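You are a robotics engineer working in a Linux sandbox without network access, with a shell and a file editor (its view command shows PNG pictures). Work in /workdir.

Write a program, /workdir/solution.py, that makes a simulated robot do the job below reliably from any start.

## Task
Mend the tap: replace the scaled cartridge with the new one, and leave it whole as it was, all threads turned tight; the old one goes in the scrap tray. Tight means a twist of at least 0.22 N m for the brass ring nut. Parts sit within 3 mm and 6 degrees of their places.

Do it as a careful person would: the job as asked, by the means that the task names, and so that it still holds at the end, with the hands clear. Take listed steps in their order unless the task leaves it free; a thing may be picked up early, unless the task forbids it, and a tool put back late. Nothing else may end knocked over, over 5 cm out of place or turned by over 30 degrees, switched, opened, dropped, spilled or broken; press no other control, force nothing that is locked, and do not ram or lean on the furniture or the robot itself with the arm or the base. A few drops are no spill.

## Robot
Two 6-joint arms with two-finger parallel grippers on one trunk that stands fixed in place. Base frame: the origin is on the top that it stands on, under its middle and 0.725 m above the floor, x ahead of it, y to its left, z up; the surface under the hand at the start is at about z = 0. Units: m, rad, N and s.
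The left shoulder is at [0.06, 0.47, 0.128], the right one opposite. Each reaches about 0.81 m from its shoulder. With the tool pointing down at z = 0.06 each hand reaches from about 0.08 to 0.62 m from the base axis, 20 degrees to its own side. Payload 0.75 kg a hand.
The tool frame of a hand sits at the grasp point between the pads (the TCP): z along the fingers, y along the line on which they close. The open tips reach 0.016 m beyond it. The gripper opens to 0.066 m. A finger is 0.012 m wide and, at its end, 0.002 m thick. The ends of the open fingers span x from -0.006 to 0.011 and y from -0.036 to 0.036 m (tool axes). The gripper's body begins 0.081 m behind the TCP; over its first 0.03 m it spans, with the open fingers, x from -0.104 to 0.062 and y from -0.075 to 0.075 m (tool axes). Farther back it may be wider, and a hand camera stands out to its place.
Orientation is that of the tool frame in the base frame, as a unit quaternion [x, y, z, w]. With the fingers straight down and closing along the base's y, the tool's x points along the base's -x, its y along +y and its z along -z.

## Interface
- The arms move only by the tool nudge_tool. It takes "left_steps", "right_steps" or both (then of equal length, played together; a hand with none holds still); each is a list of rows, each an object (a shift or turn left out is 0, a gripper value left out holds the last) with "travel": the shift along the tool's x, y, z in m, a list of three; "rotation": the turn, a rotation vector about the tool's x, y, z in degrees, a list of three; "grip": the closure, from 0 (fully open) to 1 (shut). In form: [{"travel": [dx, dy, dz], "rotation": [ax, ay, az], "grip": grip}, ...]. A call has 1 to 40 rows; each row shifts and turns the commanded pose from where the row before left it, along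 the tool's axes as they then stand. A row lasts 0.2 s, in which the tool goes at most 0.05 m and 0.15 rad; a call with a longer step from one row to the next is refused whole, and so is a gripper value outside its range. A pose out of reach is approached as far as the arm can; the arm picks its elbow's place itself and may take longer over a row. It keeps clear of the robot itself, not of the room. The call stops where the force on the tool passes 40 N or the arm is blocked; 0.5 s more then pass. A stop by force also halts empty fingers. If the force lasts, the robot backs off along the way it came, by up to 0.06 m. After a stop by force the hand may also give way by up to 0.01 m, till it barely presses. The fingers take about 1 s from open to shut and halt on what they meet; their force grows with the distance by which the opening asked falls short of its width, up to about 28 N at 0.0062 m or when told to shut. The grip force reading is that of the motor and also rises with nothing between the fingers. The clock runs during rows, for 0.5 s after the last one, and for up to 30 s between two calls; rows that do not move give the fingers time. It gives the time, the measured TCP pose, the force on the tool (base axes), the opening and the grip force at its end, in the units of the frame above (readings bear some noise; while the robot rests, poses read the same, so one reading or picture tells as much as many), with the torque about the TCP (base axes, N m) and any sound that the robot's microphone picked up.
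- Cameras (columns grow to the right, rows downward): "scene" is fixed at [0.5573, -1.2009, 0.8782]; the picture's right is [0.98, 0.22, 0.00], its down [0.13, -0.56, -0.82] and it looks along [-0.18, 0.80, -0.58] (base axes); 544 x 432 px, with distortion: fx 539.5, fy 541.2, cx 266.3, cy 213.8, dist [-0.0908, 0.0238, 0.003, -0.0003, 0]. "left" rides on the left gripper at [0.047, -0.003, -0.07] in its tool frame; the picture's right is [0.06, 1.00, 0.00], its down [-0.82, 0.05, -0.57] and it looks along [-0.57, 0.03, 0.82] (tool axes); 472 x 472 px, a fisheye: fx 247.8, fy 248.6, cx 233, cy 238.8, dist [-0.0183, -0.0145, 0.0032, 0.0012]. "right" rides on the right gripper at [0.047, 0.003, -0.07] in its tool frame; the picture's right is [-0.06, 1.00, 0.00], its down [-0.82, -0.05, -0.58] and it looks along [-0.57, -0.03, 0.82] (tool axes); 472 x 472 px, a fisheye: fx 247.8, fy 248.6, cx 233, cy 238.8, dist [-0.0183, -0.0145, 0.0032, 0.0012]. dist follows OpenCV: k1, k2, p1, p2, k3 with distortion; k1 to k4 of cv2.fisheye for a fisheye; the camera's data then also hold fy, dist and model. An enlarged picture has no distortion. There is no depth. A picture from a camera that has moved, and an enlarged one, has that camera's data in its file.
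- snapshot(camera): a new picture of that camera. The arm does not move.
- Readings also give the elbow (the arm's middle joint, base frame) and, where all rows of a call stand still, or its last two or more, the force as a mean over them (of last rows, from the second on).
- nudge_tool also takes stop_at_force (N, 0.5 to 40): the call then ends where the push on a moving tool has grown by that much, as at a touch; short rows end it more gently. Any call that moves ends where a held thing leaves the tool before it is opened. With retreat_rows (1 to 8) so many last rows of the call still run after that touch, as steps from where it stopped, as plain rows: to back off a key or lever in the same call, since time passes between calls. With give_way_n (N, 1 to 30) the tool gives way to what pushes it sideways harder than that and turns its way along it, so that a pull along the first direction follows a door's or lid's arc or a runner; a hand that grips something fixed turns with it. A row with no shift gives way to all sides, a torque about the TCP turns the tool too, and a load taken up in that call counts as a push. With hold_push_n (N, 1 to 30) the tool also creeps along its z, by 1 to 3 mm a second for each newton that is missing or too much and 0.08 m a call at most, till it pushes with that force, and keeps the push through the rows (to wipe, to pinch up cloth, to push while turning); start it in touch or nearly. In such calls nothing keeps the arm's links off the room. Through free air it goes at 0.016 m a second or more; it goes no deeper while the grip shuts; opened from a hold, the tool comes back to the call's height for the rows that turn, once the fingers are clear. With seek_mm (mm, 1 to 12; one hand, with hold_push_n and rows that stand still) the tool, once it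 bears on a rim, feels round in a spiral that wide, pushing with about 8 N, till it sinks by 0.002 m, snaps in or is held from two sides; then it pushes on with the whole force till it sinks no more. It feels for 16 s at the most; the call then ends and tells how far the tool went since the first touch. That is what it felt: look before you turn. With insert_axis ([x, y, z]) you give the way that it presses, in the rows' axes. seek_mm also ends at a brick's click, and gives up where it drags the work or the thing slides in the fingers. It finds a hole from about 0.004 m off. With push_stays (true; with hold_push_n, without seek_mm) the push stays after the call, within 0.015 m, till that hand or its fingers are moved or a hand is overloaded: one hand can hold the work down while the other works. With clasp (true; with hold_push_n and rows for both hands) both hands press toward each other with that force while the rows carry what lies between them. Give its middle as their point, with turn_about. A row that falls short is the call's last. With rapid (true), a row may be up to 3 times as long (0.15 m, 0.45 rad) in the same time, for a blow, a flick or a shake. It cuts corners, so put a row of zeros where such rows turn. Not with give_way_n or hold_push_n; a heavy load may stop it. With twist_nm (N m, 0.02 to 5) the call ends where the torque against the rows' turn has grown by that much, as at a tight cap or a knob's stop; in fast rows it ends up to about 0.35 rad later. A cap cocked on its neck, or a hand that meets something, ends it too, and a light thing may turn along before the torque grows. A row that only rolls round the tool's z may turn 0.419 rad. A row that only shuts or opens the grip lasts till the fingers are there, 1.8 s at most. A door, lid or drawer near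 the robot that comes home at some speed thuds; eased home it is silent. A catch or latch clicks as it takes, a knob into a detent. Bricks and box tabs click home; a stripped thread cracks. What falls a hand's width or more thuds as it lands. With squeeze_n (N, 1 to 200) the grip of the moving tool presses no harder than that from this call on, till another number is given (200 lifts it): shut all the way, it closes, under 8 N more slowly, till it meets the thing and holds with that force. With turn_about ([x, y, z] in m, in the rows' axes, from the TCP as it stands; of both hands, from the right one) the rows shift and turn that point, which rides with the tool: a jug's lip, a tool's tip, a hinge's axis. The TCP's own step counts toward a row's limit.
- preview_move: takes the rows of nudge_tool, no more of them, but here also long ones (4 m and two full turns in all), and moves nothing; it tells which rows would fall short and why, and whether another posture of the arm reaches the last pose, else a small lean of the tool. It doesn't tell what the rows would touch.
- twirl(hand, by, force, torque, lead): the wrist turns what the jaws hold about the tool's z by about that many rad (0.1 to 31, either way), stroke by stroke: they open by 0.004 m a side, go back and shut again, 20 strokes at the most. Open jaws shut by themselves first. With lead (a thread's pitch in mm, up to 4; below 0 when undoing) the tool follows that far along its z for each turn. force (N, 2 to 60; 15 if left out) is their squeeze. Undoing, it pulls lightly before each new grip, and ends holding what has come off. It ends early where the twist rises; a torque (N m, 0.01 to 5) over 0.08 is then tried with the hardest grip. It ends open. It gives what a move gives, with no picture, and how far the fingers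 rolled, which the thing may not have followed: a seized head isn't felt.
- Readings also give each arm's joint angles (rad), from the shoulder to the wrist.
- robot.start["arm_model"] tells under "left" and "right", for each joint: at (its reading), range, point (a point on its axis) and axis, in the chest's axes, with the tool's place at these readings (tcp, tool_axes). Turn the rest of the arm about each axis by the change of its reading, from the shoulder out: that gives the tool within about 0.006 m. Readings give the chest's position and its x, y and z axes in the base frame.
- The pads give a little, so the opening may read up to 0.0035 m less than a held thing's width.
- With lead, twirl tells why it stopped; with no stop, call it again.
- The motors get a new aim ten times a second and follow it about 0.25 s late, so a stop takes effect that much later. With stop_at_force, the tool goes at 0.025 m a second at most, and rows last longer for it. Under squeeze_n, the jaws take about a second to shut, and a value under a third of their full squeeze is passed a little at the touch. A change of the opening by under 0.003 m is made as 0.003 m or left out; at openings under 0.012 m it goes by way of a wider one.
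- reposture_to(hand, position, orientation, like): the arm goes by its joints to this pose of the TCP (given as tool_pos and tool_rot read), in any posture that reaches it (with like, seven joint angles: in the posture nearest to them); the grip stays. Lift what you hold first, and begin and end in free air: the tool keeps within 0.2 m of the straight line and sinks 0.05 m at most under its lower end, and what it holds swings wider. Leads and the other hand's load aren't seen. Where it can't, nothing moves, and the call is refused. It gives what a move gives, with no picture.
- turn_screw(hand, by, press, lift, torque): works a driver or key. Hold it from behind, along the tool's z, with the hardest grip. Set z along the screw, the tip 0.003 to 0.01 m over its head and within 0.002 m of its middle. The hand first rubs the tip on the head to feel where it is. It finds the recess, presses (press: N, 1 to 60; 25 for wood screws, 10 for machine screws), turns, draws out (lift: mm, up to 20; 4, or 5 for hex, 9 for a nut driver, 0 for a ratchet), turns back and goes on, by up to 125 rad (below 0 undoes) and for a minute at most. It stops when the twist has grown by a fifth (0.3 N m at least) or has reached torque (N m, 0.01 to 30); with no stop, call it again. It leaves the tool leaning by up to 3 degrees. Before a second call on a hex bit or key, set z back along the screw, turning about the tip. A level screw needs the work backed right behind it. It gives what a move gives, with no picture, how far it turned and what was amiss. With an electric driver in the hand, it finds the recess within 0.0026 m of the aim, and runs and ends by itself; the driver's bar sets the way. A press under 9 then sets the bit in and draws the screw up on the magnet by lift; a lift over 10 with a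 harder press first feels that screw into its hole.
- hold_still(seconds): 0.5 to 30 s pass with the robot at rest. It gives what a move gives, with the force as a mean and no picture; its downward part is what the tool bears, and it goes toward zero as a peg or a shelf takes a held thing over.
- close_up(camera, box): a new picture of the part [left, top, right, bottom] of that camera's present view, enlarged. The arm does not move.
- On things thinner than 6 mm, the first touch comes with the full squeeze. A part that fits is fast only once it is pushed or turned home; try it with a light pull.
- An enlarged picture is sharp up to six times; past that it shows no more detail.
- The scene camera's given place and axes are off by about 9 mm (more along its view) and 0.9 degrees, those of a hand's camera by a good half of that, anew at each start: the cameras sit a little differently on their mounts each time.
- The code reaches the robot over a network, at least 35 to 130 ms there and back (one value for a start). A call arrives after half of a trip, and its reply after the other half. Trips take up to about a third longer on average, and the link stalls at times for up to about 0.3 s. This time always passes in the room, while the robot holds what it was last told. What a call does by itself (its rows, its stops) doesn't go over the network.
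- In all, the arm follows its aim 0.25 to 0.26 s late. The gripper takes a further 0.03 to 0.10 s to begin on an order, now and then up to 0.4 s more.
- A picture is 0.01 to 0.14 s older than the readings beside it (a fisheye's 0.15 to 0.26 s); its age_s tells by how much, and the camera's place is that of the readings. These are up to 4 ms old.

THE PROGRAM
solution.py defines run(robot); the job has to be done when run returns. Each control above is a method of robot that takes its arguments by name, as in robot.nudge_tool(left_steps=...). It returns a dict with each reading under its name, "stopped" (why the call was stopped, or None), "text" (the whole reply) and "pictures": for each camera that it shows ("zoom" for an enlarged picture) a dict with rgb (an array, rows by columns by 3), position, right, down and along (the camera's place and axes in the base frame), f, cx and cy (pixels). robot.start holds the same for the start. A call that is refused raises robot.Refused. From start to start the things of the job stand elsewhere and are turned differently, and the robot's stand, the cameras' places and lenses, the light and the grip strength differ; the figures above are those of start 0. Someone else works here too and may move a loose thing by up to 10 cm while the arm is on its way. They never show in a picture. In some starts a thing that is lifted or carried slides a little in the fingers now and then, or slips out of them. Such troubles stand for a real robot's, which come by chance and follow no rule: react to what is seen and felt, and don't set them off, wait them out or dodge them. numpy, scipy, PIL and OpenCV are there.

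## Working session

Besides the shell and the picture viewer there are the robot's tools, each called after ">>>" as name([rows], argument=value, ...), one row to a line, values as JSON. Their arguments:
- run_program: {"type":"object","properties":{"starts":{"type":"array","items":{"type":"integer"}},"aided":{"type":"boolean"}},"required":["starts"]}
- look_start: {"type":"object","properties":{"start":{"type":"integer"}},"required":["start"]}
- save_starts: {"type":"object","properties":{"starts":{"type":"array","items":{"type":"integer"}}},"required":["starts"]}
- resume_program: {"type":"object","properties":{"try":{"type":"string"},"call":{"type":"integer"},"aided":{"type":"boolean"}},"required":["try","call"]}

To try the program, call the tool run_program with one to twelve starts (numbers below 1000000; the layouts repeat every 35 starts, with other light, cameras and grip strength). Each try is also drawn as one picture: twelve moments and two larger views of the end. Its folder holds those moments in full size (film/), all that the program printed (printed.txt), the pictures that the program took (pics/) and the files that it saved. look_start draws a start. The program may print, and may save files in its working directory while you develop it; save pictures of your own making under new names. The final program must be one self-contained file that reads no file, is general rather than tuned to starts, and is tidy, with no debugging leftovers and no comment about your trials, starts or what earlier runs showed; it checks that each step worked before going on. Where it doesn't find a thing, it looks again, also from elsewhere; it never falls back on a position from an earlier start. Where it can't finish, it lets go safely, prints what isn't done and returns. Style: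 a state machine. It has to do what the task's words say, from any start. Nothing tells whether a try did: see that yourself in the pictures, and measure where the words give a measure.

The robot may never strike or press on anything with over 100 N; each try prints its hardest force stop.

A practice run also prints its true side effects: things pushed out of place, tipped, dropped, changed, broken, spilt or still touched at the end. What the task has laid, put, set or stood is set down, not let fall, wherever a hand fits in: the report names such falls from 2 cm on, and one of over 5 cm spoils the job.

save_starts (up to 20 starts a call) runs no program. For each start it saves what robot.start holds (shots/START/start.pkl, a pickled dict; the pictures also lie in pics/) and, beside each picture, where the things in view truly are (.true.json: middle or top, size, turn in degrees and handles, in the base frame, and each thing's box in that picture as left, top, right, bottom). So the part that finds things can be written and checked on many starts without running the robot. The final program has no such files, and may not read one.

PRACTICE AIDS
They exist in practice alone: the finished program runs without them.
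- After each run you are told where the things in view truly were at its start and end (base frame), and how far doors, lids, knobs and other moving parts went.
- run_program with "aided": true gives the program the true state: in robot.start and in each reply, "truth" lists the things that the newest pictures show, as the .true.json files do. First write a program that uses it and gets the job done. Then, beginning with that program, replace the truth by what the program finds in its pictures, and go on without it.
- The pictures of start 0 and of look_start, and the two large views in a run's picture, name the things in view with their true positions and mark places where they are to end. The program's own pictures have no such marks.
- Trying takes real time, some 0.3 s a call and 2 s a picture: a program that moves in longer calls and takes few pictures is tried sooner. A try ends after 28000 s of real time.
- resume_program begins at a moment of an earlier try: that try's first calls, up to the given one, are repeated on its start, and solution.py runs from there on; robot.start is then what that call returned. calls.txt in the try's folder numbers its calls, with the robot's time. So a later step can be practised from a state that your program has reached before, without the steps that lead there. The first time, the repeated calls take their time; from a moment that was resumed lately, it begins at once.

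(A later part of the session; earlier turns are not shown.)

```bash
    pixels += peaks(offsets, fall * (np.abs(offsets) <= reach))[:, None] * normals
    offsets, colours = view.profiles(pixels, normals, 7)
    inner, outer = colours[:, offsets <= -3].mean(1), colours[:, offsets >= 3].mean(1)
    tint = colours[..., 2] * np.exp(-blueness(outer))[:, None] - colours[..., 0]
    fall = -gaussian_filter1d(tint, 2.0, axis=1, order=1, mode="nearest")
    pixels += peaks(offsets, fall * (np.abs(offsets) <= 2.5))[:, None] * normals
    good = (blueness(inner) > np.maximum(blueness(outer) + 0.15, 0.08)) & (outer[:, 1] > 0.6 * inner[:, 1])
    good &= view.inside(pixels, 6) & view.shows(apply(tap, points)) & ~tap_hides(eye, points)
    return points[good], pixels[good], normals[good]


def mark_misses(view, tap, marks, camera=None):
    points, pixels, normals = marks
    return ((view.project(apply(tap, points), camera) - pixels) * normals).sum(1)


def fit_plate(view, tap, reaches, spread):
    """Pull the tap's pose onto the plate in one view. Gives it with the marks that it fits."""
    for reach in reaches:
        marks = plate_marks(view, tap, reach)
        change = solve(lambda x: mark_misses(view, tap @ motion(x), marks), np.zeros(6), max(reach / 3, 0.7), spread)
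        tap = tap @ motion(change)
    close = np.abs(mark_misses(view, tap, marks)) < 1
    return tap, [column[close] for column in marks]


def centre_on_plate(view, tap):
    """Shift a rough pose of the tap onto the blue patch nearby."""
    top = Map(view, raised(tap, 0.04), 0.15, 0.002)
    blue = blur(blueness(top.rgb), 1.0)
    patch = np.clip((blue - np.median(blue[top.seen]) - 0.1) / 0.2, 0, 1) * top.seen
    steps = np.abs(np.arange(-45, 46) * top.cell)
    shape = np.where((steps < PLATE_HALF[0]) & (steps[:, None] < PLATE_HALF[1]), 1.0, -2.0)
    cell, = summits(cv2.filter2D(patch, -1, shape, borderType=cv2.BORDER_CONSTANT), 1, 1)
    return pose(tap[:3, :3], top.points[cell] * [1, 1, 0])


def blue_patches(view):
    """Middles of patches that are of the plate's size and bluer than what lies round them."""
    top = Map(view, pose(place=[*view.tool[:2, 3], 0.04]), 0.4, 0.005)
    blue = blur(blueness(top.rgb), 1.0)
    raw = np.clip(blue * 100 + 128, 0, 255).astype(np.uint8)
    ground = cv2.morphologyEx(raw, cv2.MORPH_OPEN, cv2.getStructuringElement(cv2.MORPH_ELLIPSE, (13, 13)))
    patch = np.clip((blue - np.percentile(ground[top.seen] / 100 - 1.28, 90) - 0.1) / 0.2, 0, 1) * top.seen
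    return [top.points[cell] for cell in summits(blur(patch, 9), 3, 20)]


def find_dots(view, place, half):
    """The pose of a lever that stands upright near this place, by its blue and its red dot; or None."""
    top = Map(view, pose(place=place + LEVER.height * UP), half, 0.0007)
    blue, red = ((blur(tint, 2) - blur(tint, 7)) * top.seen for tint in (blueness(top.rgb), redness(top.rgb)))
    pairs = [(min(blue[b], red[r]), top.points[b], top.points[r])
             for b in summits(blue, 8, 8) for r in summits(red, 8, 8)
             if abs(norm(top.points[b] - top.points[r]) - 0.01) < 0.0015]
    strength, blue_dot, red_dot = max(pairs, key=lambda pair: pair[0], default=(0, None, None))
    if strength < 0.15:
        return None
    rotation = turned(heading(red_dot - blue_dot) - np.pi / 2)
    return pose(rotation, (blue_dot + red_dot) / 2 - rotation @ DOTS.mean(0))


def dot_marks(view, tap):
    """Marks, as plate_marks gives them, for the dots of the lever on the tap."""
    points, pixels = DOTS + LEVER.seat * UP, []
    for point, tint in zip(points, ([-1, 0, 1], [1, -1, 0])):
        top = Map(view, tap @ pose(place=point), 0.0065, 0.0002)
        strength = top.rgb @ tint
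        strength -= np.median(strength)
        weights = np.clip(strength / max(strength.max(), 1), 0.3, 0.7) - 0.3 + 1e-9
        pixels.append(view.project(np.average(top.points.reshape(-1, 3), 0, weights.ravel())))
    return np.repeat(points, 8, 0), np.repeat(pixels, 8, 0), np.tile(np.eye(2), (8, 1))


# ---------------------------------------------------------------- the scene

class Scene:
    """What the hand camera has found out about the tap and the things round it."""

    def __init__(self, arm):
        self.arm = arm
        self.tap = None
        self.tray = None
        self.loose = {}           # the pose of each part that lies about, as last seen
        self.grey = None          # the board's colour
        self.spots = None         # points of the board, and the free room round each
        self.room = None

    # --- the tap

    def find_tap(self):
        """Look down from several places in front of the arm for a blue plate with the dots over it."""
        arm = self.arm
        for bearing, distance in ((0.9, 0.34), (0.4, 0.28), (1.2, 0.38), (0.7, 0.24), (-0.1, 0.28)):
            place = arm.shoulder * [1, 1, 0] + turned(bearing) @ [distance, 0, 0.32]
            arm.travel(pose(down(bearing, -0.25), place))
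            for patch in blue_patches(arm.snapshot()):
                foot = np.r_[patch[:2], LEVER.seat]
                lever = find_dots(arm.close_up(foot + LEVER.height * UP, [0.06, 0.06, 0]), foot, 0.06)
                if lever is not None:
                    self.tap = at_height(lever, 0.0)
                    return
        raise Trouble("the tap was not found")

    def over_tap(self, roll, place, lean=(0, 0)):
        """A pose of the tool, given in axes on the tap that point away from the shoulder."""
        axes = pose(turned(self.arm.bearing(self.tap[:, 3])), self.tap[:3, 3])
        return axes @ pose(about([*lean, 0]) @ down(-roll), place)

    def calibrate(self):
        """Fit the tap's pose and the arm's errors to views of the plate and the dots from all sides."""
        arm, free, views, marks = self.arm, [0.01] * 3 + [0.04] * 3, [], []
        for roll, place, lean in CALIBRATION_VIEWS:
            arm.move(arm.within_reach(self.over_tap(roll, place, lean)))
            view = arm.close_up(apply(self.tap, [0, 0, 0.06]), [0.08, 0.08, 0.04])
            tap, found = fit_plate(view, centre_on_plate(view, self.tap), (25, 15, 8, 4, 3), free)
            if not views and len(found[0]) > 60:
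                self.tap = pose(turned(yaw_of(tap)), apply(tap, [0, 0, 0.08]) * [1, 1, 0])
            views.append(view)
            marks.append(found)
        rough, x = self.tap, np.zeros(15)
        spread = [0.02, 0.02, 0.05] + [0.005] + [0.01, 0.01, 0.05, 0.05, 0.03] + [0.005] * 6

        def misses(x):
            self.tap = rough @ pose(turned(x[2]), [x[0], x[1], 0])
            arm.correct(x[3:])
            return np.concatenate([mark_misses(view, self.tap, found, arm.tool(view.q) @ arm.mount)
                                   for view, found in zip(views, marks)])

        for scales in ((50, 15, 5, 2), (2, 1), (2, 1)):
            for scale in scales:
                x = solve(misses, x, scale, spread, 2)
            left = np.abs(misses(x))
            for k, view in enumerate(views):
                view.tool = arm.tool(view.q)
                view.pose = view.tool @ arm.mount
                tap, found = fit_plate(view, self.tap, (8, 3), free)
                marks[k] = [np.vstack(pair) for pair in zip(found, dot_marks(view, tap))]
        if (left < 1).sum() < 60 * len(views):
            arm.correct(np.zeros(12))
            raise Trouble("the views of the plate do not agree")

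    def check_tap(self):
        """The tap stands loose: see from above it whether it has shifted."""
        view = self.arm.close_up(apply(self.tap, PLATE_MIDDLE), [0.085, 0.085, 0.015])
        tap, marks = fit_plate(view, self.tap, (12, 6, 3), [0.003, 0.003, 1e-6, 1e-6, 1e-6, 0.03])
        if len(marks[0]) > 40:
            self.tap = pose(turned(yaw_of(tap)), tap[:3, 3] * [1, 1, 0])

    # --- the parts

    def looks_like(self, part, view, frame):
        """Whether the colours at this pose are the part's."""
        if part is LEVER:
            blue, red = view.sample(view.project(apply(frame, DOTS))[None])[0]
            return blueness(blue) - blueness(self.grey) > 0.2 and redness(red) - redness(self.grey) > 0.2
        radius, _, top = part.solids[0]
        points = apply(frame, 0.85 * radius * circle(radius)[0] + top * UP)
        points = points[view.shows(points)]
        if len(points) < 10:
            return False
        tint = np.median(blueness(view.sample(view.project(points)[None]))) - blueness(self.grey)
        return part.tints[0] < tint < part.tints[1]

    def locate(self, part, guess, reach=0.012):
        """The pose of a part that stands upright within this reach of the guess, or None."""
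        size = (0.05 if part is LEVER else part.radius) + reach
        view = self.arm.close_up(apply(guess, part.height / 2 * UP), [size, size, part.height / 2])
        if part is LEVER:
            guess, reach = find_dots(view, guess[:3, 3], reach + 0.02), 0.001
            if guess is None:
                return None
        grain = max(reach / 14, 0.001)
        steps = np.arange(-reach, reach + grain / 2, grain)
        frame = likeliest(part, view, [pose(place=[x, y, 0]) @ guess for x in steps for y in steps], grain)
        frame, share = refine(part, view, frame, frame, [0.003, 0.003, 0.0002, 1e-4, 1e-4, 0.05])
        return frame if share > 0.6 and self.looks_like(part, view, frame) else None

    def on_tap(self, part, foot):
        return self.locate(part, raised(self.tap, foot), 0.003)

    def in_hand(self, part, grasp):
        """The pose of the held part in the tool frame, seen anew, or None. It may have slid or swung."""
        middle = apply(self.arm.tool() @ grasp, part.height / 2 * UP)
        view = self.arm.close_up(middle, [0.04, 0.04, part.height / 2])
        pads, tool = view.tool @ pose(place=PAD), view.tool
        steps, swings = np.arange(-4, 5) * 0.0015, np.arange(-4, 5) * 0.05
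        frames = [pads @ motion([x, 0, z, 0, swing, 0]) @ inv(pads) @ tool @ grasp
                  for x in steps for z in steps for swing in swings]
        spread = [0.002, 0.0005, 0.001, 0.003, 0.02, 0.03 if part is LEVER else 0.003]
        fits = [refine(part, view, frame, pads, spread) for frame in (tool @ grasp, likeliest(part, view, frames, 0.0015))]
        frame, share = fits[int(fits[1][1] > fits[0][1] + 0.05)]
        return inv(tool) @ frame if share > 0.55 else None

    def round_views(self):
        """Wide views to all sides from over the tap, one after the other."""
        rolls = np.array([-2.4, -1.2, 0.0, 1.2, 2.4]) * (-1 if self.arm.q[5] > 0 else 1)
        for roll in rolls:
            self.arm.travel(self.over_tap(roll, [0, 0, 0.25]))
            yield self.arm.snapshot()

    def sightings(self, part, view):
        """Places where the view shows a small thing of about the part's colour."""
        top = Map(view, raised(self.tap, BOARD + part.solids[0][2] * 0.7), 0.5, 0.003)
        ground = cv2.medianBlur(top.rgb.astype(np.uint8), 35).astype(np.float32)
        odd = norm(np.log((top.rgb + 20) / (ground + 20)), axis=-1)
        tint = blueness(top.rgb) - blueness(self.grey)
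        odd = np.clip(odd / 0.3 - 0.5, 0, 1) * (tint > part.tints[0]) * (tint < part.tints[1])
        odd *= top.seen & ~tap_hides(apply(inv(self.tap), view.pose[:3, 3]), apply(inv(self.tap), top.points))
        size = blur(odd, 4) - blur(odd, 14)
        return [top.points[cell] * [1, 1, 0] + BOARD * UP for cell in summits(size, 4, 12) if size[cell] > 0.2]

    def spot_part(self, part, view):
        """Look closely at each sighting of the part in the present view. True if one of them is the part."""
        for place in self.sightings(part, view):
            frame = self.locate(part, pose(place=place), 0.035 if part is LEVER else 0.02)
            if frame is not None:
                self.loose[part] = frame
                return True
        return False

    def search(self, part):
        """Find a loose part again: round where it was, then round the tap."""
        arm = self.arm
        if part in self.loose:
            place = self.loose.pop(part)[:3, 3]
            for turn in (0.0, 2.0, -2.0):
                arm.travel(at_height(pose(down(arm.bearing(place) + turn), place), TRAVEL))
                if self.spot_part(part, arm.snapshot()):
                    return
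        if not any(self.spot_part(part, view) for view in self.round_views()):
            raise Trouble(f"the {part.name} was not found")

    # --- the tray and the board

    def spot_tray(self, view):
        """Take the tray's pose from the view if that shows enough of it."""
        top = Map(view, raised(self.tap, 0.033), 0.6, 0.004)
        red = (redness(top.rgb) - redness(self.grey) > 0.65) & top.seen
        red = cv2.morphologyEx(red.astype(np.uint8), cv2.MORPH_OPEN, np.ones((3, 3)))
        count, labels = cv2.connectedComponents(cv2.dilate(red, np.ones((9, 9))))
        for label in range(1, count):
            points = top.points[(labels == label) & (red > 0)]
            middle, sides, angle = cv2.minAreaRect(points[:, :2].astype(np.float32))
            if np.abs(np.sort(sides) - 2 * TRAY_HALF).max() < 0.022 and len(points) * top.cell ** 2 > 0.008:
                yaw = np.radians(angle + 90 * (sides[0] > sides[1]))
                self.tray = pose(turned(yaw), [*middle, TRAY_FLOOR])
                return True
        return False

    def survey(self):
        """Find the tray, the new cartridge and the free parts of the board."""
        view = self.arm.snapshot()
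        ring = apply(self.tap, 0.105 * circle(0.105)[0] + BOARD * UP)
        self.grey = np.median(view.sample(view.project(ring[view.shows(ring)])[None])[0], axis=0)
        bare = taken = 0
        for view in self.round_views():
            top = Map(view, raised(self.tap, BOARD), 0.45, 0.004)
            shade = np.log((blur(top.rgb, 0.7) + 8) / (self.grey + 8))
            grey = (np.ptp(shade, axis=-1) < 0.2) & (np.abs(shade[..., 1]) < 0.6)
            bare, taken = bare + (top.seen & grey), taken + (top.seen & ~grey)
            if self.tray is None:
                self.spot_tray(view)
            if NEW not in self.loose:
                self.spot_part(NEW, view)
        room = cv2.distanceTransform((bare > taken).astype(np.uint8), cv2.DIST_L2, 5) * top.cell
        labels = cv2.connectedComponents((room > 0.01).astype(np.uint8))[1]
        beside_tap = (norm(top.points - self.tap[:3, 3], axis=-1) < 0.13) & (room > 0.02)
        board = np.isin(labels, labels[beside_tap])
        self.spots, self.room = top.points[board], room[board]
        if not board.any():
            raise Trouble("no free place was seen on the board")

    def obstacles(self, but=None):
        """Points on the tap and on the things that lie about."""
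        spout = [[x, y, z] for x in np.arange(-0.125, 0, 0.01) for y in (-0.01, 0.01) for z in (0.065, 0.09)]
        plate = [[x, y, 0.042] for x in np.linspace(-0.06, 0.06, 13) for y in np.linspace(-0.07, 0.07, 15)]
        column = surface(((0.028, 0.06, 0.08), (0.028, 0.1, 0.12), (0.006, 0.13, 0.137)))
        clouds = [apply(self.tap, np.vstack([spout, plate, column]))]
        if self.tray is not None:
            steps = np.linspace(-1, 1, 14)
            rim = [(*(TRAY_HALF * (x, y)), 0.021) for x in steps for y in steps if max(abs(x), abs(y)) == 1]
            clouds.append(apply(self.tray, rim))
        for part, frame in self.loose.items():
            if part is not but:
                clouds.append(apply(frame, bulk(part)))
        return np.vstack(clouds)

    def free_spot(self, part):
        """A place to stand a part: well on the board, clear of all else, and handy for the arm."""
        clear = cKDTree(self.obstacles(part)[:, :2]).query(self.spots[:, :2])[0]
        from_tap = norm(self.spots[:, :2] - self.tap[:2, 3], axis=1)
        from_shoulder = norm(self.spots[:, :2] - self.arm.shoulder[:2], axis=1)
        lacks = (3 * np.maximum(0.055 - self.room, 0) + 2 * np.maximum(0.08 - clear, 0) + np.maximum(0.16 - from_tap, 0)
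                 + np.maximum(np.abs(from_shoulder - 0.35) - 0.12, 0))
        return self.spots[np.argmin(10 * lacks + from_tap + 0.3 * from_shoulder)]
E
cat >> p3_parts.py <<'E'


def surface(solids):
    return np.vstack([radius * circle(radius, 0.02)[0] + z * UP for radius, *ends in solids for z in ends])


def bulk(part):
    """Points that mark out the room that the part takes."""
    return np.vstack([surface(part.solids)] + [HANDLE, (HANDLE[:-1] + HANDLE[1:]) / 2] * (part is LEVER))


def clearance(tool, gap, points):
    """About how far the nearest of these points is from the fingers and the gripper's body."""
    x, y, z = apply(inv(tool), points).T
    back = TIP[2] - z
    fingers = np.max([np.abs(x - TIP[0]) - 0.008 - 0.33 * back, np.abs(y) - gap / 2 - 0.003 - 0.35 * back, -back], 0)
    body = np.max([x - 0.065, -0.105 - x, np.abs(y) - 0.075, z + 0.07], 0)
    return np.minimum(fingers, body).min()
E
cat > p5_job.py <<'E'


# ---------------------------------------------------------------- handling parts

class Hand:
    """Takes, carries and puts parts, and checks that it has them."""

    def __init__(self, arm, scene):
        self.arm, self.scene = arm, scene
        self.part = None
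        self.grasp = None         # the held part's pose in the tool frame

    def holds(self, part):
        return self.part is part and abs(self.arm.gap - part.width) < 0.004

    def grasps(self, part, frame):
        """Poses of the tool that take the part where it stands, each with a cost."""
        arm, place = self.arm, apply(frame, part.hold * UP)
        if part is LEVER:
            yaws = [(yaw_of(frame) + half + turn, half + abs(turn)) for half in (0, np.pi) for turn in (0, 0.6, -0.6)]
        else:
            yaws = [(arm.bearing(place) + turn, abs(turn)) for turn in np.arange(-2.4, 2.5, 0.3)]
        for yaw, cost in yaws:
            for lean in np.arange(0.0, 0.91, 0.15):
                goal = pose(down(yaw, lean), place) @ pose(place=-PAD)
                at_tap = raised(self.scene.tap, part.seat) @ inv(frame) @ goal
                if (arm.reaches(raised(goal, 0.04)) and abs(arm.roll(goal)) < ROLL
                        and (part is not LEVER or abs(arm.roll(at_tap)) < ROLL - 0.2)):
                    yield goal, 0.1 * cost + lean

    def best_grasp(self, part, frame, opening):
        points = self.scene.obstacles(part)
        rated = [(cost + 200 * max(0.012 - clearance(goal, opening, points), 0), goal)
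                 for goal, cost in self.grasps(part, frame)]
        if not rated:
            raise Trouble(f"the {part.name} is out of reach")
        return min(rated, key=lambda pair: pair[0])[1]

    def close_on(self, part, frame, goal):
        """From right above the goal, come down to it and shut the fingers on the part."""
        arm = self.arm
        arm.descend(raised(goal, part.height - part.hold + 0.011), fine=0.004)
        arm.trim(goal, within=0.0015)
        if not arm.descend(raised(goal, 0.0005), fine=0.0015) and arm.height() > goal[2, 3] + 0.003:
            raise Trouble(f"the fingers met something over the {part.name}")
        arm.open_to(0.0)
        self.part, self.grasp = part, inv(arm.tool()) @ frame
        self.grasp[1, 3] = 0.0
        if not self.holds(part):
            self.let_go()
            raise Trouble(f"the fingers did not get the {part.name}")

    def take_from_tap(self, part, frame, yaw, lean=0.0, pad=PAD):
        goal = pose(down(yaw, lean), apply(frame, part.hold * UP)) @ pose(place=-pad)
        self.arm.open_to(OPEN)
        self.arm.travel(raised(goal, 0.05))
        self.close_on(part, frame, goal)

    def pick_up(self, part):
        """Take up a loose part, wherever it now stands."""
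        arm, scene = self.arm, self.scene
        opening = min(part.width + 0.03, OPEN)
        arm.open_to(OPEN)
        for _ in range(5):
            if part not in scene.loose:
                scene.search(part)
            guess = scene.loose[part]
            goal = self.best_grasp(part, guess, opening)
            arm.travel(raised(goal, 0.055))
            frame = scene.locate(part, guess)
            if frame is None:
                scene.search(part)
                continue
            scene.loose[part] = frame
            if part is not LEVER or abs(wrap(yaw_of(frame) - yaw_of(guess))) < 0.1:
                arm.open_to(opening)
                self.close_on(part, frame, pose(place=frame[:3, 3] - guess[:3, 3]) @ goal)
                arm.move(raised(arm.tool(), 0.04), 0.008)
                return self.check()
        raise Trouble(f"the {part.name} is not where it was seen")

    def check(self):
        """Make sure that the part is still held, and see how it now lies in the fingers."""
        part = self.part
        if not self.holds(part):
            raise Trouble(f"the {part.name} has left the fingers")
        seen = self.scene.in_hand(part, self.grasp)
        if seen is not None:
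            self.grasp = seen

    def foot(self):
        return (self.arm.tool() @ self.grasp)[:3, 3]

    def standing(self, place, yaw):
        """The pose of the tool, at this yaw, that stands the held part upright on the place."""
        tool = inv(self.grasp)
        return pose(turned(yaw - yaw_of(tool)), place) @ tool

    def let_go(self):
        """Open the fingers and draw them up clear."""
        arm = self.arm
        arm.ease()
        arm.open_to(min(self.part.width + 0.03, OPEN))
        self.part = None
        arm.move(arm.within_reach(raised(arm.tool(), 0.06)), 0.012)
        arm.open_to(OPEN)

    def set_down(self, place):
        """Lower the held part until it stands on the place, let go, and see that it stands there."""
        arm, part, yaw = self.arm, self.part, self.arm.bearing(place)
        arm.travel(raised(self.standing(place, yaw), 0.045))
        self.check()
        goal = self.standing(place, yaw)
        for _ in range(8):
            if not arm.reaches(raised(goal, 0.04)):
                goal = pose(about(-0.06 * goal[:3, 1]), place) @ pose(place=-place) @ goal
        arm.move(raised(goal, 0.035))
        arm.descend(raised(goal, -0.008), self.grasp[:3, 3], coarse=0.006)
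        foot = self.foot()
        if foot[2] > place[2] + 0.012:
            raise Trouble(f"something is in the way under the {part.name}")
        self.scene.loose[part] = pose(turned(yaw_of(arm.tool() @ self.grasp)), [*foot[:2], place[2]])
        self.let_go()

    def put_on_tap(self, yaw):
        """Lower the held part into its place in the tap, and keep hold of it."""
        arm, scene, part = self.arm, self.scene, self.part

        def seated():
            if part is LEVER:
                return raised(scene.tap, part.seat) @ inv(self.grasp)
            return self.standing(apply(scene.tap, part.seat * UP), yaw)

        clear = (part.rim if part is NEW else LEVER.rim) + 0.025 - part.seat
        arm.travel(raised(seated(), clear))
        scene.check_tap()
        self.check()
        goal, tip = seated(), self.grasp[:3, 3]
        arm.move(raised(goal, clear - 0.005), 0.005)
        poised = raised(goal, part.rim - part.seat + 0.003)
        if arm.descend(poised, tip, fine=0.0015):
            arm.trim(poised, tip, 0.0005)
            arm.descend(raised(poised, -0.009), tip, fine=0.0015, coarse=0.0015)
        if self.foot()[2] > max(part.rim - 0.004, part.seat + 0.002):
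            arm.ease()
            arm.seek()
        arm.descend(raised(arm.tool(), -0.05), tip, part.push, 0.003, 0.003, gain=0.2)
        self.check()
        if self.foot()[2] > part.seat + 0.003:
            arm.pull(clear - 0.02)
            raise Trouble(f"the {part.name} did not go in")

    def press_home(self, part, gap):
        """Press on the part's top with the fingertips until it snaps in."""
        arm, top = self.arm, apply(self.scene.tap, (part.seat + part.height) * UP)
        goal = pose(down(arm.bearing(top)), top) @ pose(place=-TIP)
        arm.travel(raised(goal, 0.04))
        arm.open_to(gap)
        arm.descend(raised(goal, 0.005), TIP)
        arm.trim(goal, TIP)
        arm.descend(raised(goal, -0.004), TIP)
        push = 0.0
        while arm.sounds[-1:] != ["snap"] and arm.borne < 35 and push < 45 and not arm.stopped:
            if arm.height() > goal[2, 3] + 0.004:
                break
            arm.push_more(3.0)
            push += 3.0
        if not arm.stopped:
            arm.push_more(-push)
        arm.move(raised(arm.tool(), 0.045), 0.008)
        arm.open_to(OPEN)
        if arm.sounds[-1:] != ["snap"]:
            raise Trouble(f"the {part.name} did not snap in")


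# ---------------------------------------------------------------- the job

class Job:
    """The state machine. Each state is a method that checks its own work and names the next state."""

    def __init__(self, robot):
        self.robot = robot
        self.arm = Arm(robot, "right")
        self.scene = Scene(self.arm)
        self.hand = Hand(self.arm, self.scene)

    def run(self):
        state, failures = self.make_room, Counter()
        while state is not None:
            try:
                state = state()
            except (Trouble, self.robot.Refused) as trouble:
                print(state.__name__, trouble)
                return

    def make_room(self):
        other = Arm(self.robot, "left")
        rest = pose(down(0.0), other.shoulder + [0.22, -0.02, 0.17])
        if other.tool()[1, 3] < rest[1, 3] - 0.1:
            other.move(rest)
        return self.find_the_tap

    def find_the_tap(self):
        self.scene.find_tap()
        self.scene.calibrate()
        return self.look_round

    def look_round(self):
        self.scene.survey()
        return self.take_lever_off

    def pull_off(self, part, yaw, lean=0.0):
        self.hand.take_from_tap(part, raised(self.scene.tap, part.seat), yaw, lean)
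        if not self.arm.pull(part.rim - part.seat + 0.004):
            raise Trouble(f"the {part.name} did not come off")
        self.arm.move(self.arm.within_reach(at_height(self.arm.tool(), TRAVEL)), 0.008)
        self.hand.check()

    def take_lever_off(self):
        self.pull_off(LEVER, yaw_of(self.scene.tap))
        self.hand.set_down(self.scene.free_spot(LEVER))
        return self.take_dome_off

    def take_dome_off(self):
        self.pull_off(DOME, self.arm.bearing(self.scene.tap[:, 3]))
        self.hand.set_down(self.scene.free_spot(DOME))
        return self.take_nut_off

    def take_nut_off(self):
        arm, tap = self.arm, self.scene.tap
        self.hand.take_from_tap(NUT, raised(tap, NUT_HOME), arm.bearing(tap[:, 3]) - STROKE / 2, pad=PAD * UP)
        for stroke in range(4):
            if stroke:
                self.regrip(STROKE / 2)
            arm.spin(-STROKE, 0.2, PITCH)
        self.hand.grasp = inv(arm.tool()) @ raised(tap, NUT.seat)
        if not arm.pull(0.012, 14):
            raise Trouble("the nut did not come off")
        arm.move(arm.within_reach(at_height(arm.tool(), TRAVEL)), 0.008)
        self.hand.check()
        self.hand.set_down(self.scene.free_spot(NUT))
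        return self.scrap_old_cartridge

    def regrip(self, roll):
        arm = self.arm
        arm.open_to(OPEN)
        arm.spin(roll - arm.q[5], 0.35)
        arm.trim(pose(down(yaw_of(arm.tool())), [*self.scene.tap[:2, 3], arm.height()]), PAD * UP, 0.0015)
        arm.open_to(0.0)

    def scrap_old_cartridge(self):
        arm, scene = self.arm, self.scene
        if scene.tray is None:
            raise Trouble("no tray")
        lean = np.pi - tilt(self.hand.best_grasp(OLD, scene.tray, 0.02))
        self.pull_off(OLD, arm.bearing(scene.tap[:, 3]), lean)
        place = scene.tray[:3, 3]
        arm.travel(at_height(self.hand.standing(place, arm.bearing(place)), TRAVEL))
        if not scene.spot_tray(arm.snapshot()):
            print("tray not seen again")
        self.hand.set_down(scene.tray[:3, 3])
        return self.put_new_cartridge_in

    def put_new_cartridge_in(self):
        self.hand.pick_up(NEW)
        self.hand.put_on_tap(self.arm.bearing(self.scene.tap[:, 3]))
        self.hand.let_go()
        del self.scene.loose[NEW]
        self.scene.on_tap(NEW, NEW.seat)
        return self.put_nut_on

    def put_nut_on(self):
        self.hand.pick_up(NUT)
        self.hand.put_on_tap(self.arm.bearing(self.scene.tap[:, 3]) + STROKE / 2)
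        del self.scene.loose[NUT]
        return self.tighten_nut

    def tighten_nut(self):
        arm = self.arm
        for stroke in range(6):
            if stroke:
                self.regrip(-STROKE / 2)
            arm.spin(STROKE, 0.1, PITCH, twist_nm=0.15)
            if arm.stopped:
                break
        for k in range(12):
            if arm.q[5] > ROLL - 0.05:
                self.regrip(0.0)
            t = arm.mean_twist()
            log("tight", round(t, 2), round(np.degrees(arm.q[5]), 1), arm.gap, arm.miss(self.scene.tap, ORIGIN)[:2] * 1000)
            if t > 0.6:
                break
            arm.spin(0.03, 0.03)
        self.hand.let_go()
        self.scene.on_tap(NUT, NUT_HOME)
        return self.put_dome_on

    def put_dome_on(self):
        self.hand.pick_up(DOME)
        self.arm.sounds.clear()
        self.hand.put_on_tap(self.arm.bearing(self.scene.tap[:, 3]))
        self.hand.let_go()
        del self.scene.loose[DOME]
        self.hand.press_home(DOME, 0.03)
        self.scene.on_tap(DOME, DOME.seat)
        return self.put_lever_on

    def put_lever_on(self):
        self.hand.pick_up(LEVER)
        self.arm.sounds.clear()
        self.hand.put_on_tap(0.0)
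        self.hand.let_go()
        self.hand.press_home(LEVER, 0.0)
        self.scene.on_tap(LEVER, LEVER.seat)
        self.arm.travel(self.scene.over_tap(0, [-0.05, 0, 0.27]))
        print("done")


def run(robot):
    Job(robot).run()
E
python - <<'E'
s=open('p1_base.py').read()
s=s.replace("from dataclasses","from collections import Counter\nfrom dataclasses").replace("from scipy.spatial.tr","from scipy.spatial import cKDTree\nfrom scipy.spatial.tr")
s=s.replace('''

class Trouble''','''TRAY_HALF = np.array([0.05, 0.065])
TRAY_FLOOR = 0.016
NUT_HOME = 0.099                                  # height of the nut's foot when it is tight
PITCH = 0.0015
STROKE = np.radians(300)
CALIBRATION_VIEWS = [                             # the wrist's roll, the tool's place and its lean
    (0.0, [0, 0, 0.25], (0, 0)), (0.0, [-0.04, 0.07, 0.22], (-0.25, 0)), (0.0, [-0.04, -0.07, 0.22], (0.25, 0)),
    (0.0, [0.06, 0, 0.22], (0, 0.3)), (0.0, [-0.07, 0, 0.22], (0, -0.2)),
    *[(roll, [0, 0, 0.195], (0, 0)) for roll in (0.0, 1.2, 2.4, -1.2, -2.4)]]


class Trouble''')
s=s.replace('''"""Where along the offsets each row of values is highest, and how high."""''','''"""Where along the offsets each row of values is highest."""''').replace("(offsets[1] - offsets[0]), top","(offsets[1] - offsets[0])")
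open('p1_base.py','w').write(s)
s=open('p3_parts.py').read()
s=s.replace('''way in

''','''way in
    push: float          # the force with which it is lowered into its place
    tints: tuple         # between these lies its blueness, taken from that of the board

''')
s=s.replace("rim=0.107)","rim=0.107, push=14)").replace('''"scaled cartridge", **''','''"scaled cartridge", tints=(-1.3, -0.2), **''').replace('''"new cartridge", **''','''"new cartridge", tints=(0.6, 9), **''')
s=s.replace("rim=0.108)","rim=0.108, push=5, tints=(-9, -0.9))").replace("rim=0.114)","rim=0.114, push=6, tints=(-0.5, 0.4))").replace("rim=0.137)","rim=0.137, push=6, tints=(-0.5, 0.4))")
open('p3_parts.py','w').write(s)
E
cat > ../dev/spy.py <<'E'


# ================= dev harness (not part of the final program)
import pickle, time, traceback
np.set_printoptions(precision=1, suppress=True, linewidth=200)
_LOG = open('log.txt', 'w'); _S = dict(n=0, truth={}, last=None, views=[], job=None, t=0, free=[])
def log(*a): _LOG.write(f"{_S['n']} " + ' '.join(str(x) for x in a) + '\n'); _LOG.flush()
class Spy:
    def __init__(s, robot): s.r = robot; s.start = robot.start; s.Refused = robot.Refused; s.note(robot.start); _S['first'] = dict(_S['truth'])
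    def note(s, r):
        _S['now'] = {t['name']: t for t in r.get('truth') or [] if 'centre' in t}; _S['truth'].update(_S['now'])
    def __getattr__(s, name):
        def f(**kw):
            _S['n'] += 1; r = _S['last'] = getattr(s.r, name)(**kw)
            if r.get('pictures'): s.note(r); _S['pic'] = list(r['pictures'].values())[0]
            if r['stopped']: log('STOP', r['stopped'][:130].replace('; the commanded pose is now the measured one', ''))
            if r.get('heard'): log('HEARD', r['heard'], 'fz', r['right_ft_force'][2])
            return r
        return f
def _true(part):
    t = _S['now'].get(part.name); 
    if t is None or 'W' not in _S: return None
    return apply(_S['W'], t['centre']), t['yaw'], t.get('tilt', 0), t['size']
def _err(part, F):
    t = _true(part)
    if t is None: return ''
    loc = lambda p: apply(inv(_S['job'].scene.tap), p) * 1000
    if F is None: return f'TRUE at {loc(t[0])} tilt {t[2]}'
    return f"err {(apply(F, [-.027 * (part is LEVER), 0, part.height / 2]) - t[0]) * 1000} tilt {np.degrees(tilt(F)):.0f}/{t[2]}"
def _hook(cls, name, after):
    f = getattr(cls, name)
    def g(self, *a, **k):
        r = f(self, *a, **k); after(self, r, *a, **k); return r
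    g.__name__ = name; setattr(cls, name, g)
def _keep(kind, part, guess):
    a = _S['job'].arm; p = dict(_S['pic']); p['rgb'] = cv2.imencode('.png', p['rgb'])[1]
    _S['views'].append(dict(kind=kind, n=_S['n'], part=part and part.name, guess=guess, pic=p, tool=a.tool(), mount=a.mount, gap=a.gap, tap=_S['job'].scene.tap, grey=_S['job'].scene.grey, true=part and _true(part), W=_S.get('W'), now=_S['now']))
_refine = refine
def refine(*a, **k):
    r = _refine(*a, **k); _S.setdefault('sh', []).append(round(float(r[1]), 2)); return r
def _sh(): return _S.pop('sh', '')
def _cal(self, r):
    a = self.arm; d = _S['first'].get('chrome dome')
    if d: _S['W'] = self.tap @ inv(pose(turned(np.radians(d['yaw'] + 90)), [*d['centre'][:2], 0]))
    _S['tap0'] = self.tap
    log('calib', self.tap[:2, 3] * 1000, round(np.degrees(yaw_of(self.tap)) - 90, 1), 'lift', round(a.lift * 1000, 1), np.degrees(a.offsets[1:]), (a.mount - a.told_mount)[:3, 3] * 1000)
def _loc(self, r, part, guess, *a, **k):
    _keep('locate', part, guess); log('locate', part.name, None if r is None else apply(inv(self.tap), r[:3, 3]) * 1000, '' if r is None or part is not LEVER else 'yaw %.1f' % np.degrees(wrap(yaw_of(r) - yaw_of(self.tap))), _sh(), _err(part, r))
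def _inh(self, r, part, grasp):
    _keep('hand', part, grasp); log('hand', part.name, None if r is None else f"{r[:3, 3] * 1000} d {(r - grasp)[:3, 3] * 1000} {np.degrees(rotvec(r[:3, :3] @ grasp[:3, :3].T))}", _sh(), self.arm.gap, _err(part, None if r is None else self.arm.tool() @ r))
def _tap(self, r):
    d = inv(_S['tap0']) @ self.tap; log('tap', d[:2, 3] * 1000, round(np.degrees(yaw_of(d)), 1))
def _tray(self, r, view, *a):
    t = _S['truth'].get('scrap tray'); _keep('tray', None, None)
    if r: log('tray', apply(inv(self.tap), self.tray[:3, 3])[:2] * 1000, '' if not (t and 'W' in _S) else (self.tray[:3, 3] - apply(_S['W'], t['centre']))[:2] * 1000)
def _desc(self, r, goal, tip=PAD, *a, **k):
    h = _S['job'].hand
    if not r: log(' touch', 'tip', apply(inv(_S['job'].scene.tap) @ self.tool(), tip) * 1000, 'fz', self.borne)
_steer = Arm.steer
def _st(self, goal, rise, *a, **k):
    z = self.height(); _steer(self, goal, rise, *a, **k)
    if abs(rise) > .0025 and (self.height() - z) / rise > .85: _S['free'].append((np.sign(rise), self.borne))
Arm.steer = _st
_hook(Scene, 'calibrate', _cal); _hook(Scene, 'locate', _loc); _hook(Scene, 'in_hand', _inh); _hook(Scene, 'check_tap', _tap); _hook(Scene, 'spot_tray', _tray); _hook(Arm, 'descend', _desc)
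_hook(Arm, 'seek', lambda self, r: log(' SEEK ->', apply(inv(_S['job'].scene.tap), _S['job'].hand.foot()) * 1000))
_init = Trouble.__init__
def _tr(self, *a): log('TROUBLE', *a, 'gap', _S['job'] and _S['job'].arm.gap); _init(self, *a)
Trouble.__init__ = _tr
def run(robot):
    job = _S['job'] = Job(Spy(robot)); t = time.process_time()
    try: job.run()
    finally:
        f = np.array(_S['free'] or [(0, 0)]); d = f[f[:, 0] < 0, 1]
        log('end cpu', round(time.process_time() - t), 'drag', np.percentile(d, [10, 50, 90]) if len(d) else '')
        pickle.dump(_S['views'], open('views.pkl', 'wb'))
E
cat > ../tools/mk <<'E'
#!/bin/bash
cd /workdir; if [ "$1" = final ]; then cat src/p*.py > solution.py; else cat src/p*.py dev/spy.py $1 > solution.py; fi; python -m pyflakes solution.py 2>/dev/null | head; python -c "import ast;ast.parse(open('solution.py').read())"
E
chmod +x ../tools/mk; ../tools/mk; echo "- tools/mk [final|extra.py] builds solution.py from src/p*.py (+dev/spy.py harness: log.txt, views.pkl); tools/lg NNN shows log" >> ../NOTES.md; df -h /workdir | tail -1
```

```text
/dev/vda        252G  2.3G   79G   3% /
```

>>> run_program(starts=[9], aided=true)

```text
start 9: the program ran to its end; ended at 893 s after 584 calls; force stops 0; side effects: none; picture: runs/019_start9/film.png
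truly, at the start (base frame, m): mixer tap body middle [0.253, -0.25, 0.06], turned -103.0 degrees; new cartridge middle [0.297, -0.114, 0.044], turned -52.0 degrees; chrome dome middle [0.284, -0.257, 0.109], turned -103.0 degrees; tap lever middle [0.258, -0.251, 0.133], turned -103.0 degrees; scrap tray top [0.261, 0.066, 0.016], turned -88.0 degrees; plumbing board middle [0.32, -0.182, 0.006], turned -88.0 degrees; tap leaflet middle [0.595, -0.15, 0.133], turned -90.0 degrees
truly, at the end (base frame, m): mixer tap body middle [0.253, -0.251, 0.06], turned -103.0 degrees; new cartridge middle [0.284, -0.258, 0.106], turned -65.0 degrees; chrome dome middle [0.284, -0.258, 0.109], turned -102.0 degrees; tap lever middle [0.257, -0.252, 0.133], turned -102.0 degrees; scaled cartridge middle [0.262, 0.066, 0.048], turned -77.0 degrees; scrap tray top [0.261, 0.066, 0.016], turned -88.0 degrees; plumbing board middle [0.32, -0.182, 0.006], turned -88.0 degrees; tap leaflet middle [0.595, -0.15, 0.133], turned -90.0 degrees; scrap tray middle [0.261, 0.066, 0.025], turned -88.0 degrees
done
```

```bash
cd /workdir; tools/lg 019 200
```

```text
23 calib [290.9 -261.2] -103.6 lift -2.3 [0.4 -0.5 -2.6 -0.7 -0.3] [2.9 -0.8 1.1]
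26 tray [-92.3 306.7] [2 -3.5]
27 locate new cartridge [-19.1 142.7 12.1] [0.78] err [0.5 0.3 -0.4] tilt 0/0
56 HEARD pop fz -6.1
63 hand tap lever [1.1 0.5 21.2] d [-1.3 0.5 1.5] [-0.2 -0.8 -0.5] [0.97, 0.96] 0.0413 err [0.5 0.4 -0.2] tilt 1/1
66 hand tap lever [1 0.6 21.3] d [-0.1 0.1 0.1] [-0.2 -0.2 0.1] [0.89, 0.89] 0.0413 err [0.3 0.2 -1 ] tilt 1/1
74 touch tip [34.7 -155.2 10.8] fz 8.71
99 HEARD pop fz -3.1
109 hand chrome dome [1.9 0.6 17 ] d [-0 0.6 -0.9] [-0 -3.2 -0 ] [0.8, 0.73] 0.0548 err [-0.6 -0.2 0.7] tilt 3/1
112 hand chrome dome [2 0.6 16.5] d [0.1 0 -0.5] [0 -0.1 0 ] [0.97, 0.97] 0.0548 err [-0.8 -0.4 0.4] tilt 1/1
120 touch tip [140 -79.8 12.2] fz 7.36
175 hand brass ring nut [0.8 0.5 13.9] d [1.3 0.9 0.4] [-0.1 1.2 -0 ] [0.78, 0.78] 0.0485 err [0.5 -1.3 -0.3] tilt 1/1
178 hand brass ring nut [0.7 0.6 14.4] d [-0.1 0.2 0.5] [-0.1 0.1 0 ] [0.8, 0.8] 0.0485 err [0.5 -0.8 -1.2] tilt 0/2
186 touch tip [79.9 148.5 12.1] fz 8.47
227 hand scaled cartridge [11.1 0.5 64.9] d [0.5 0.5 1.6] [0 0.3 -0 ] [0.67, 0.73] 0.0107 err [0.5 -0.4 -1.6] tilt 1/1
229 tray [-92.6 308.4] [2.1 -1.7]
231 hand scaled cartridge [10.8 0.7 63.2] d [-0.3 0.2 -1.7] [0.1 -1.8 -0 ] [0.8, 0.81] 0.0107 err [1 -0.7 -0.7] tilt 2/1
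239 touch tip [-92.9 309.8 16 ] fz 7.98
248 locate new cartridge [-19.5 142.4 11.8] [0.77] err [0 0.1 -0.7] tilt 0/0
266 hand new cartridge [1.4 0.4 64.1] d [-0.6 0.4 0.2] [-0 -1.2 -0 ] [0.8, 0.8] 0.0105 err [0.6 0.5 -0.8] tilt 1/2
270 tap [-0.1 -0.4] -0.2
271 hand new cartridge [1.6 0.3 63.6] d [0.1 -0.1 -0.5] [0.1 -0.4 0 ] [0.82, 0.71] 0.0105 err [0.2 0 0.6] tilt 1/1
297 touch tip [0.5 0.5 74.1] fz 18.19
298 hand new cartridge [1.5 0.2 62.8] d [-0 -0 -0.8] [0.2 -0.6 0 ] [0.73, 0.65] 0.0105 err [-0.1 -0.1 0.6] tilt 2/1
305 locate new cartridge [-0.1 0.6 74.2] [0.83] err [-0.2 0.2 -0.3] tilt 0/0
309 locate brass ring nut [79.4 149 11.4] [0.9] err [0.1 -0.5 -0.6] tilt 0/0
326 hand brass ring nut [1.2 0.7 19 ] d [0.4 0.7 1.1] [-0.1 -0.1 -0 ] [0.84, 0.83] 0.0488 err [0.8 -0.2 -2.3] tilt 2/1
330 tap [0.3 -0.6] -0.2
331 hand brass ring nut [1.3 0.7 18.7] d [0 0 -0.2] [-0 -1.5 -0 ] [0.88, 0.9] 0.0488 err [0.5 -1.1 -0.4] tilt 1/0
357 touch tip [-0.2 1.4 106.3] fz 8.99
360 SEEK -> [-0.3 -0.9 101.4]
361 touch tip [-0.3 -0.9 101.3] fz 13.41
362 hand brass ring nut [3.7 0.7 17.3] d [2.5 -0 -1.5] [-0.1 -1.6 -0 ] [0.66, 0.9] 0.0485 err [1.4 -1 0.1] tilt 1/0
372 STOP stopped in row 20 (right hand): the torque grew by the amount asked
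375 tight -0.12 -40.4 0.047 [-0.4 1 ]
379 tight 0.15 -39.3 0.047 [-0.4 1 ]
383 tight 0.22 -37.7 0.047 [-0.4 1 ]
387 tight 0.22 -35.9 0.047 [-0.3 1 ]
391 tight 0.21 -34.3 0.047 [-0.3 1 ]
395 tight 0.22 -32.5 0.047 [-0.3 1 ]
399 tight 0.24 -30.7 0.047 [-0.3 1 ]
403 tight 0.26 -28.9 0.047 [-0.3 1 ]
407 tight 0.25 -27.3 0.047 [-0.3 1 ]
411 tight 0.25 -25.5 0.047 [-0.2 1 ]
415 tight 0.27 -24.0 0.047 [-0.2 1 ]
419 tight 0.28 -22.3 0.047 [-0.2 1 ]
424 locate brass ring nut [-0.1 0.1 99.6] [0.83] err [0 0.5 -2.4] tilt 0/0
429 locate chrome dome [139.9 -78.9 12 ] [0.67] err [-0.6 -0.2 -0.5] tilt 0/0
447 hand chrome dome [2 0.5 18.2] d [0.2 0.5 -0.3] [-0 -2.4 -0 ] [0.92, 0.56] 0.0545 err [-0.2 -1 0.8] tilt 1/2
451 tap [-0.5 -0.9] -0.4
452 hand chrome dome [2.1 0.5 18.1] d [0.1 -0 -0.1] [-0 0.1 -0 ] [0.91, 0.91] 0.0545 err [-0.6 -0.8 1.4] tilt 1/1
472 touch tip [0.6 -0.1 99.5] fz 12.9
473 hand chrome dome [2 0.4 17.9] d [-0.1 -0.1 -0.1] [-0 -1.8 -0 ] [0.83, 0.76] 0.0545 err [-0.1 -0.7 1.1] tilt 2/0
493 touch tip [0.9 0.9 120.9] fz 9.39
498 HEARD snap fz 21.7
502 locate chrome dome [0 0.4 97.6] [0.89] err [-0.6 0.6 0.1] tilt 0/0
507 locate tap lever [35.7 -154.4 11.3] yaw 26.8 [0.86] err [0 0.5 -0.7] tilt 0/0
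524 hand tap lever [1.9 0.6 19.8] d [0 0.6 0.3] [-0.1 0.6 -0.2] [0.9, 0.87] 0.0413 err [-0.1 0.8 0 ] tilt 2/1
528 tap [-0 -1.1] -0.5
529 hand tap lever [1.6 0.6 20.1] d [-0.4 -0 0.3] [0 -0.5 -0.3] [0.97, 0.91] 0.0413 err [1.6 0.3 -0.3] tilt 1/2
552 touch tip [0.1 1.1 120.9] fz 12.92
553 hand tap lever [1.4 0.6 20.1] d [-0.1 -0 -0.1] [-0.1 -0.4 -0 ] [0.91, 0.89] 0.0413 err [1.3 -0.1 -0.9] tilt 1/1
573 touch tip [0.3 -0 145.7] fz 8.01
579 HEARD snap fz 23.0
583 locate tap lever [-0 0.3 120.4] yaw 1.2 [0.84] err [0.4 -0.1 -0.6] tilt 0/0
584 end cpu 6 drag [2.3 3 3.5]
```

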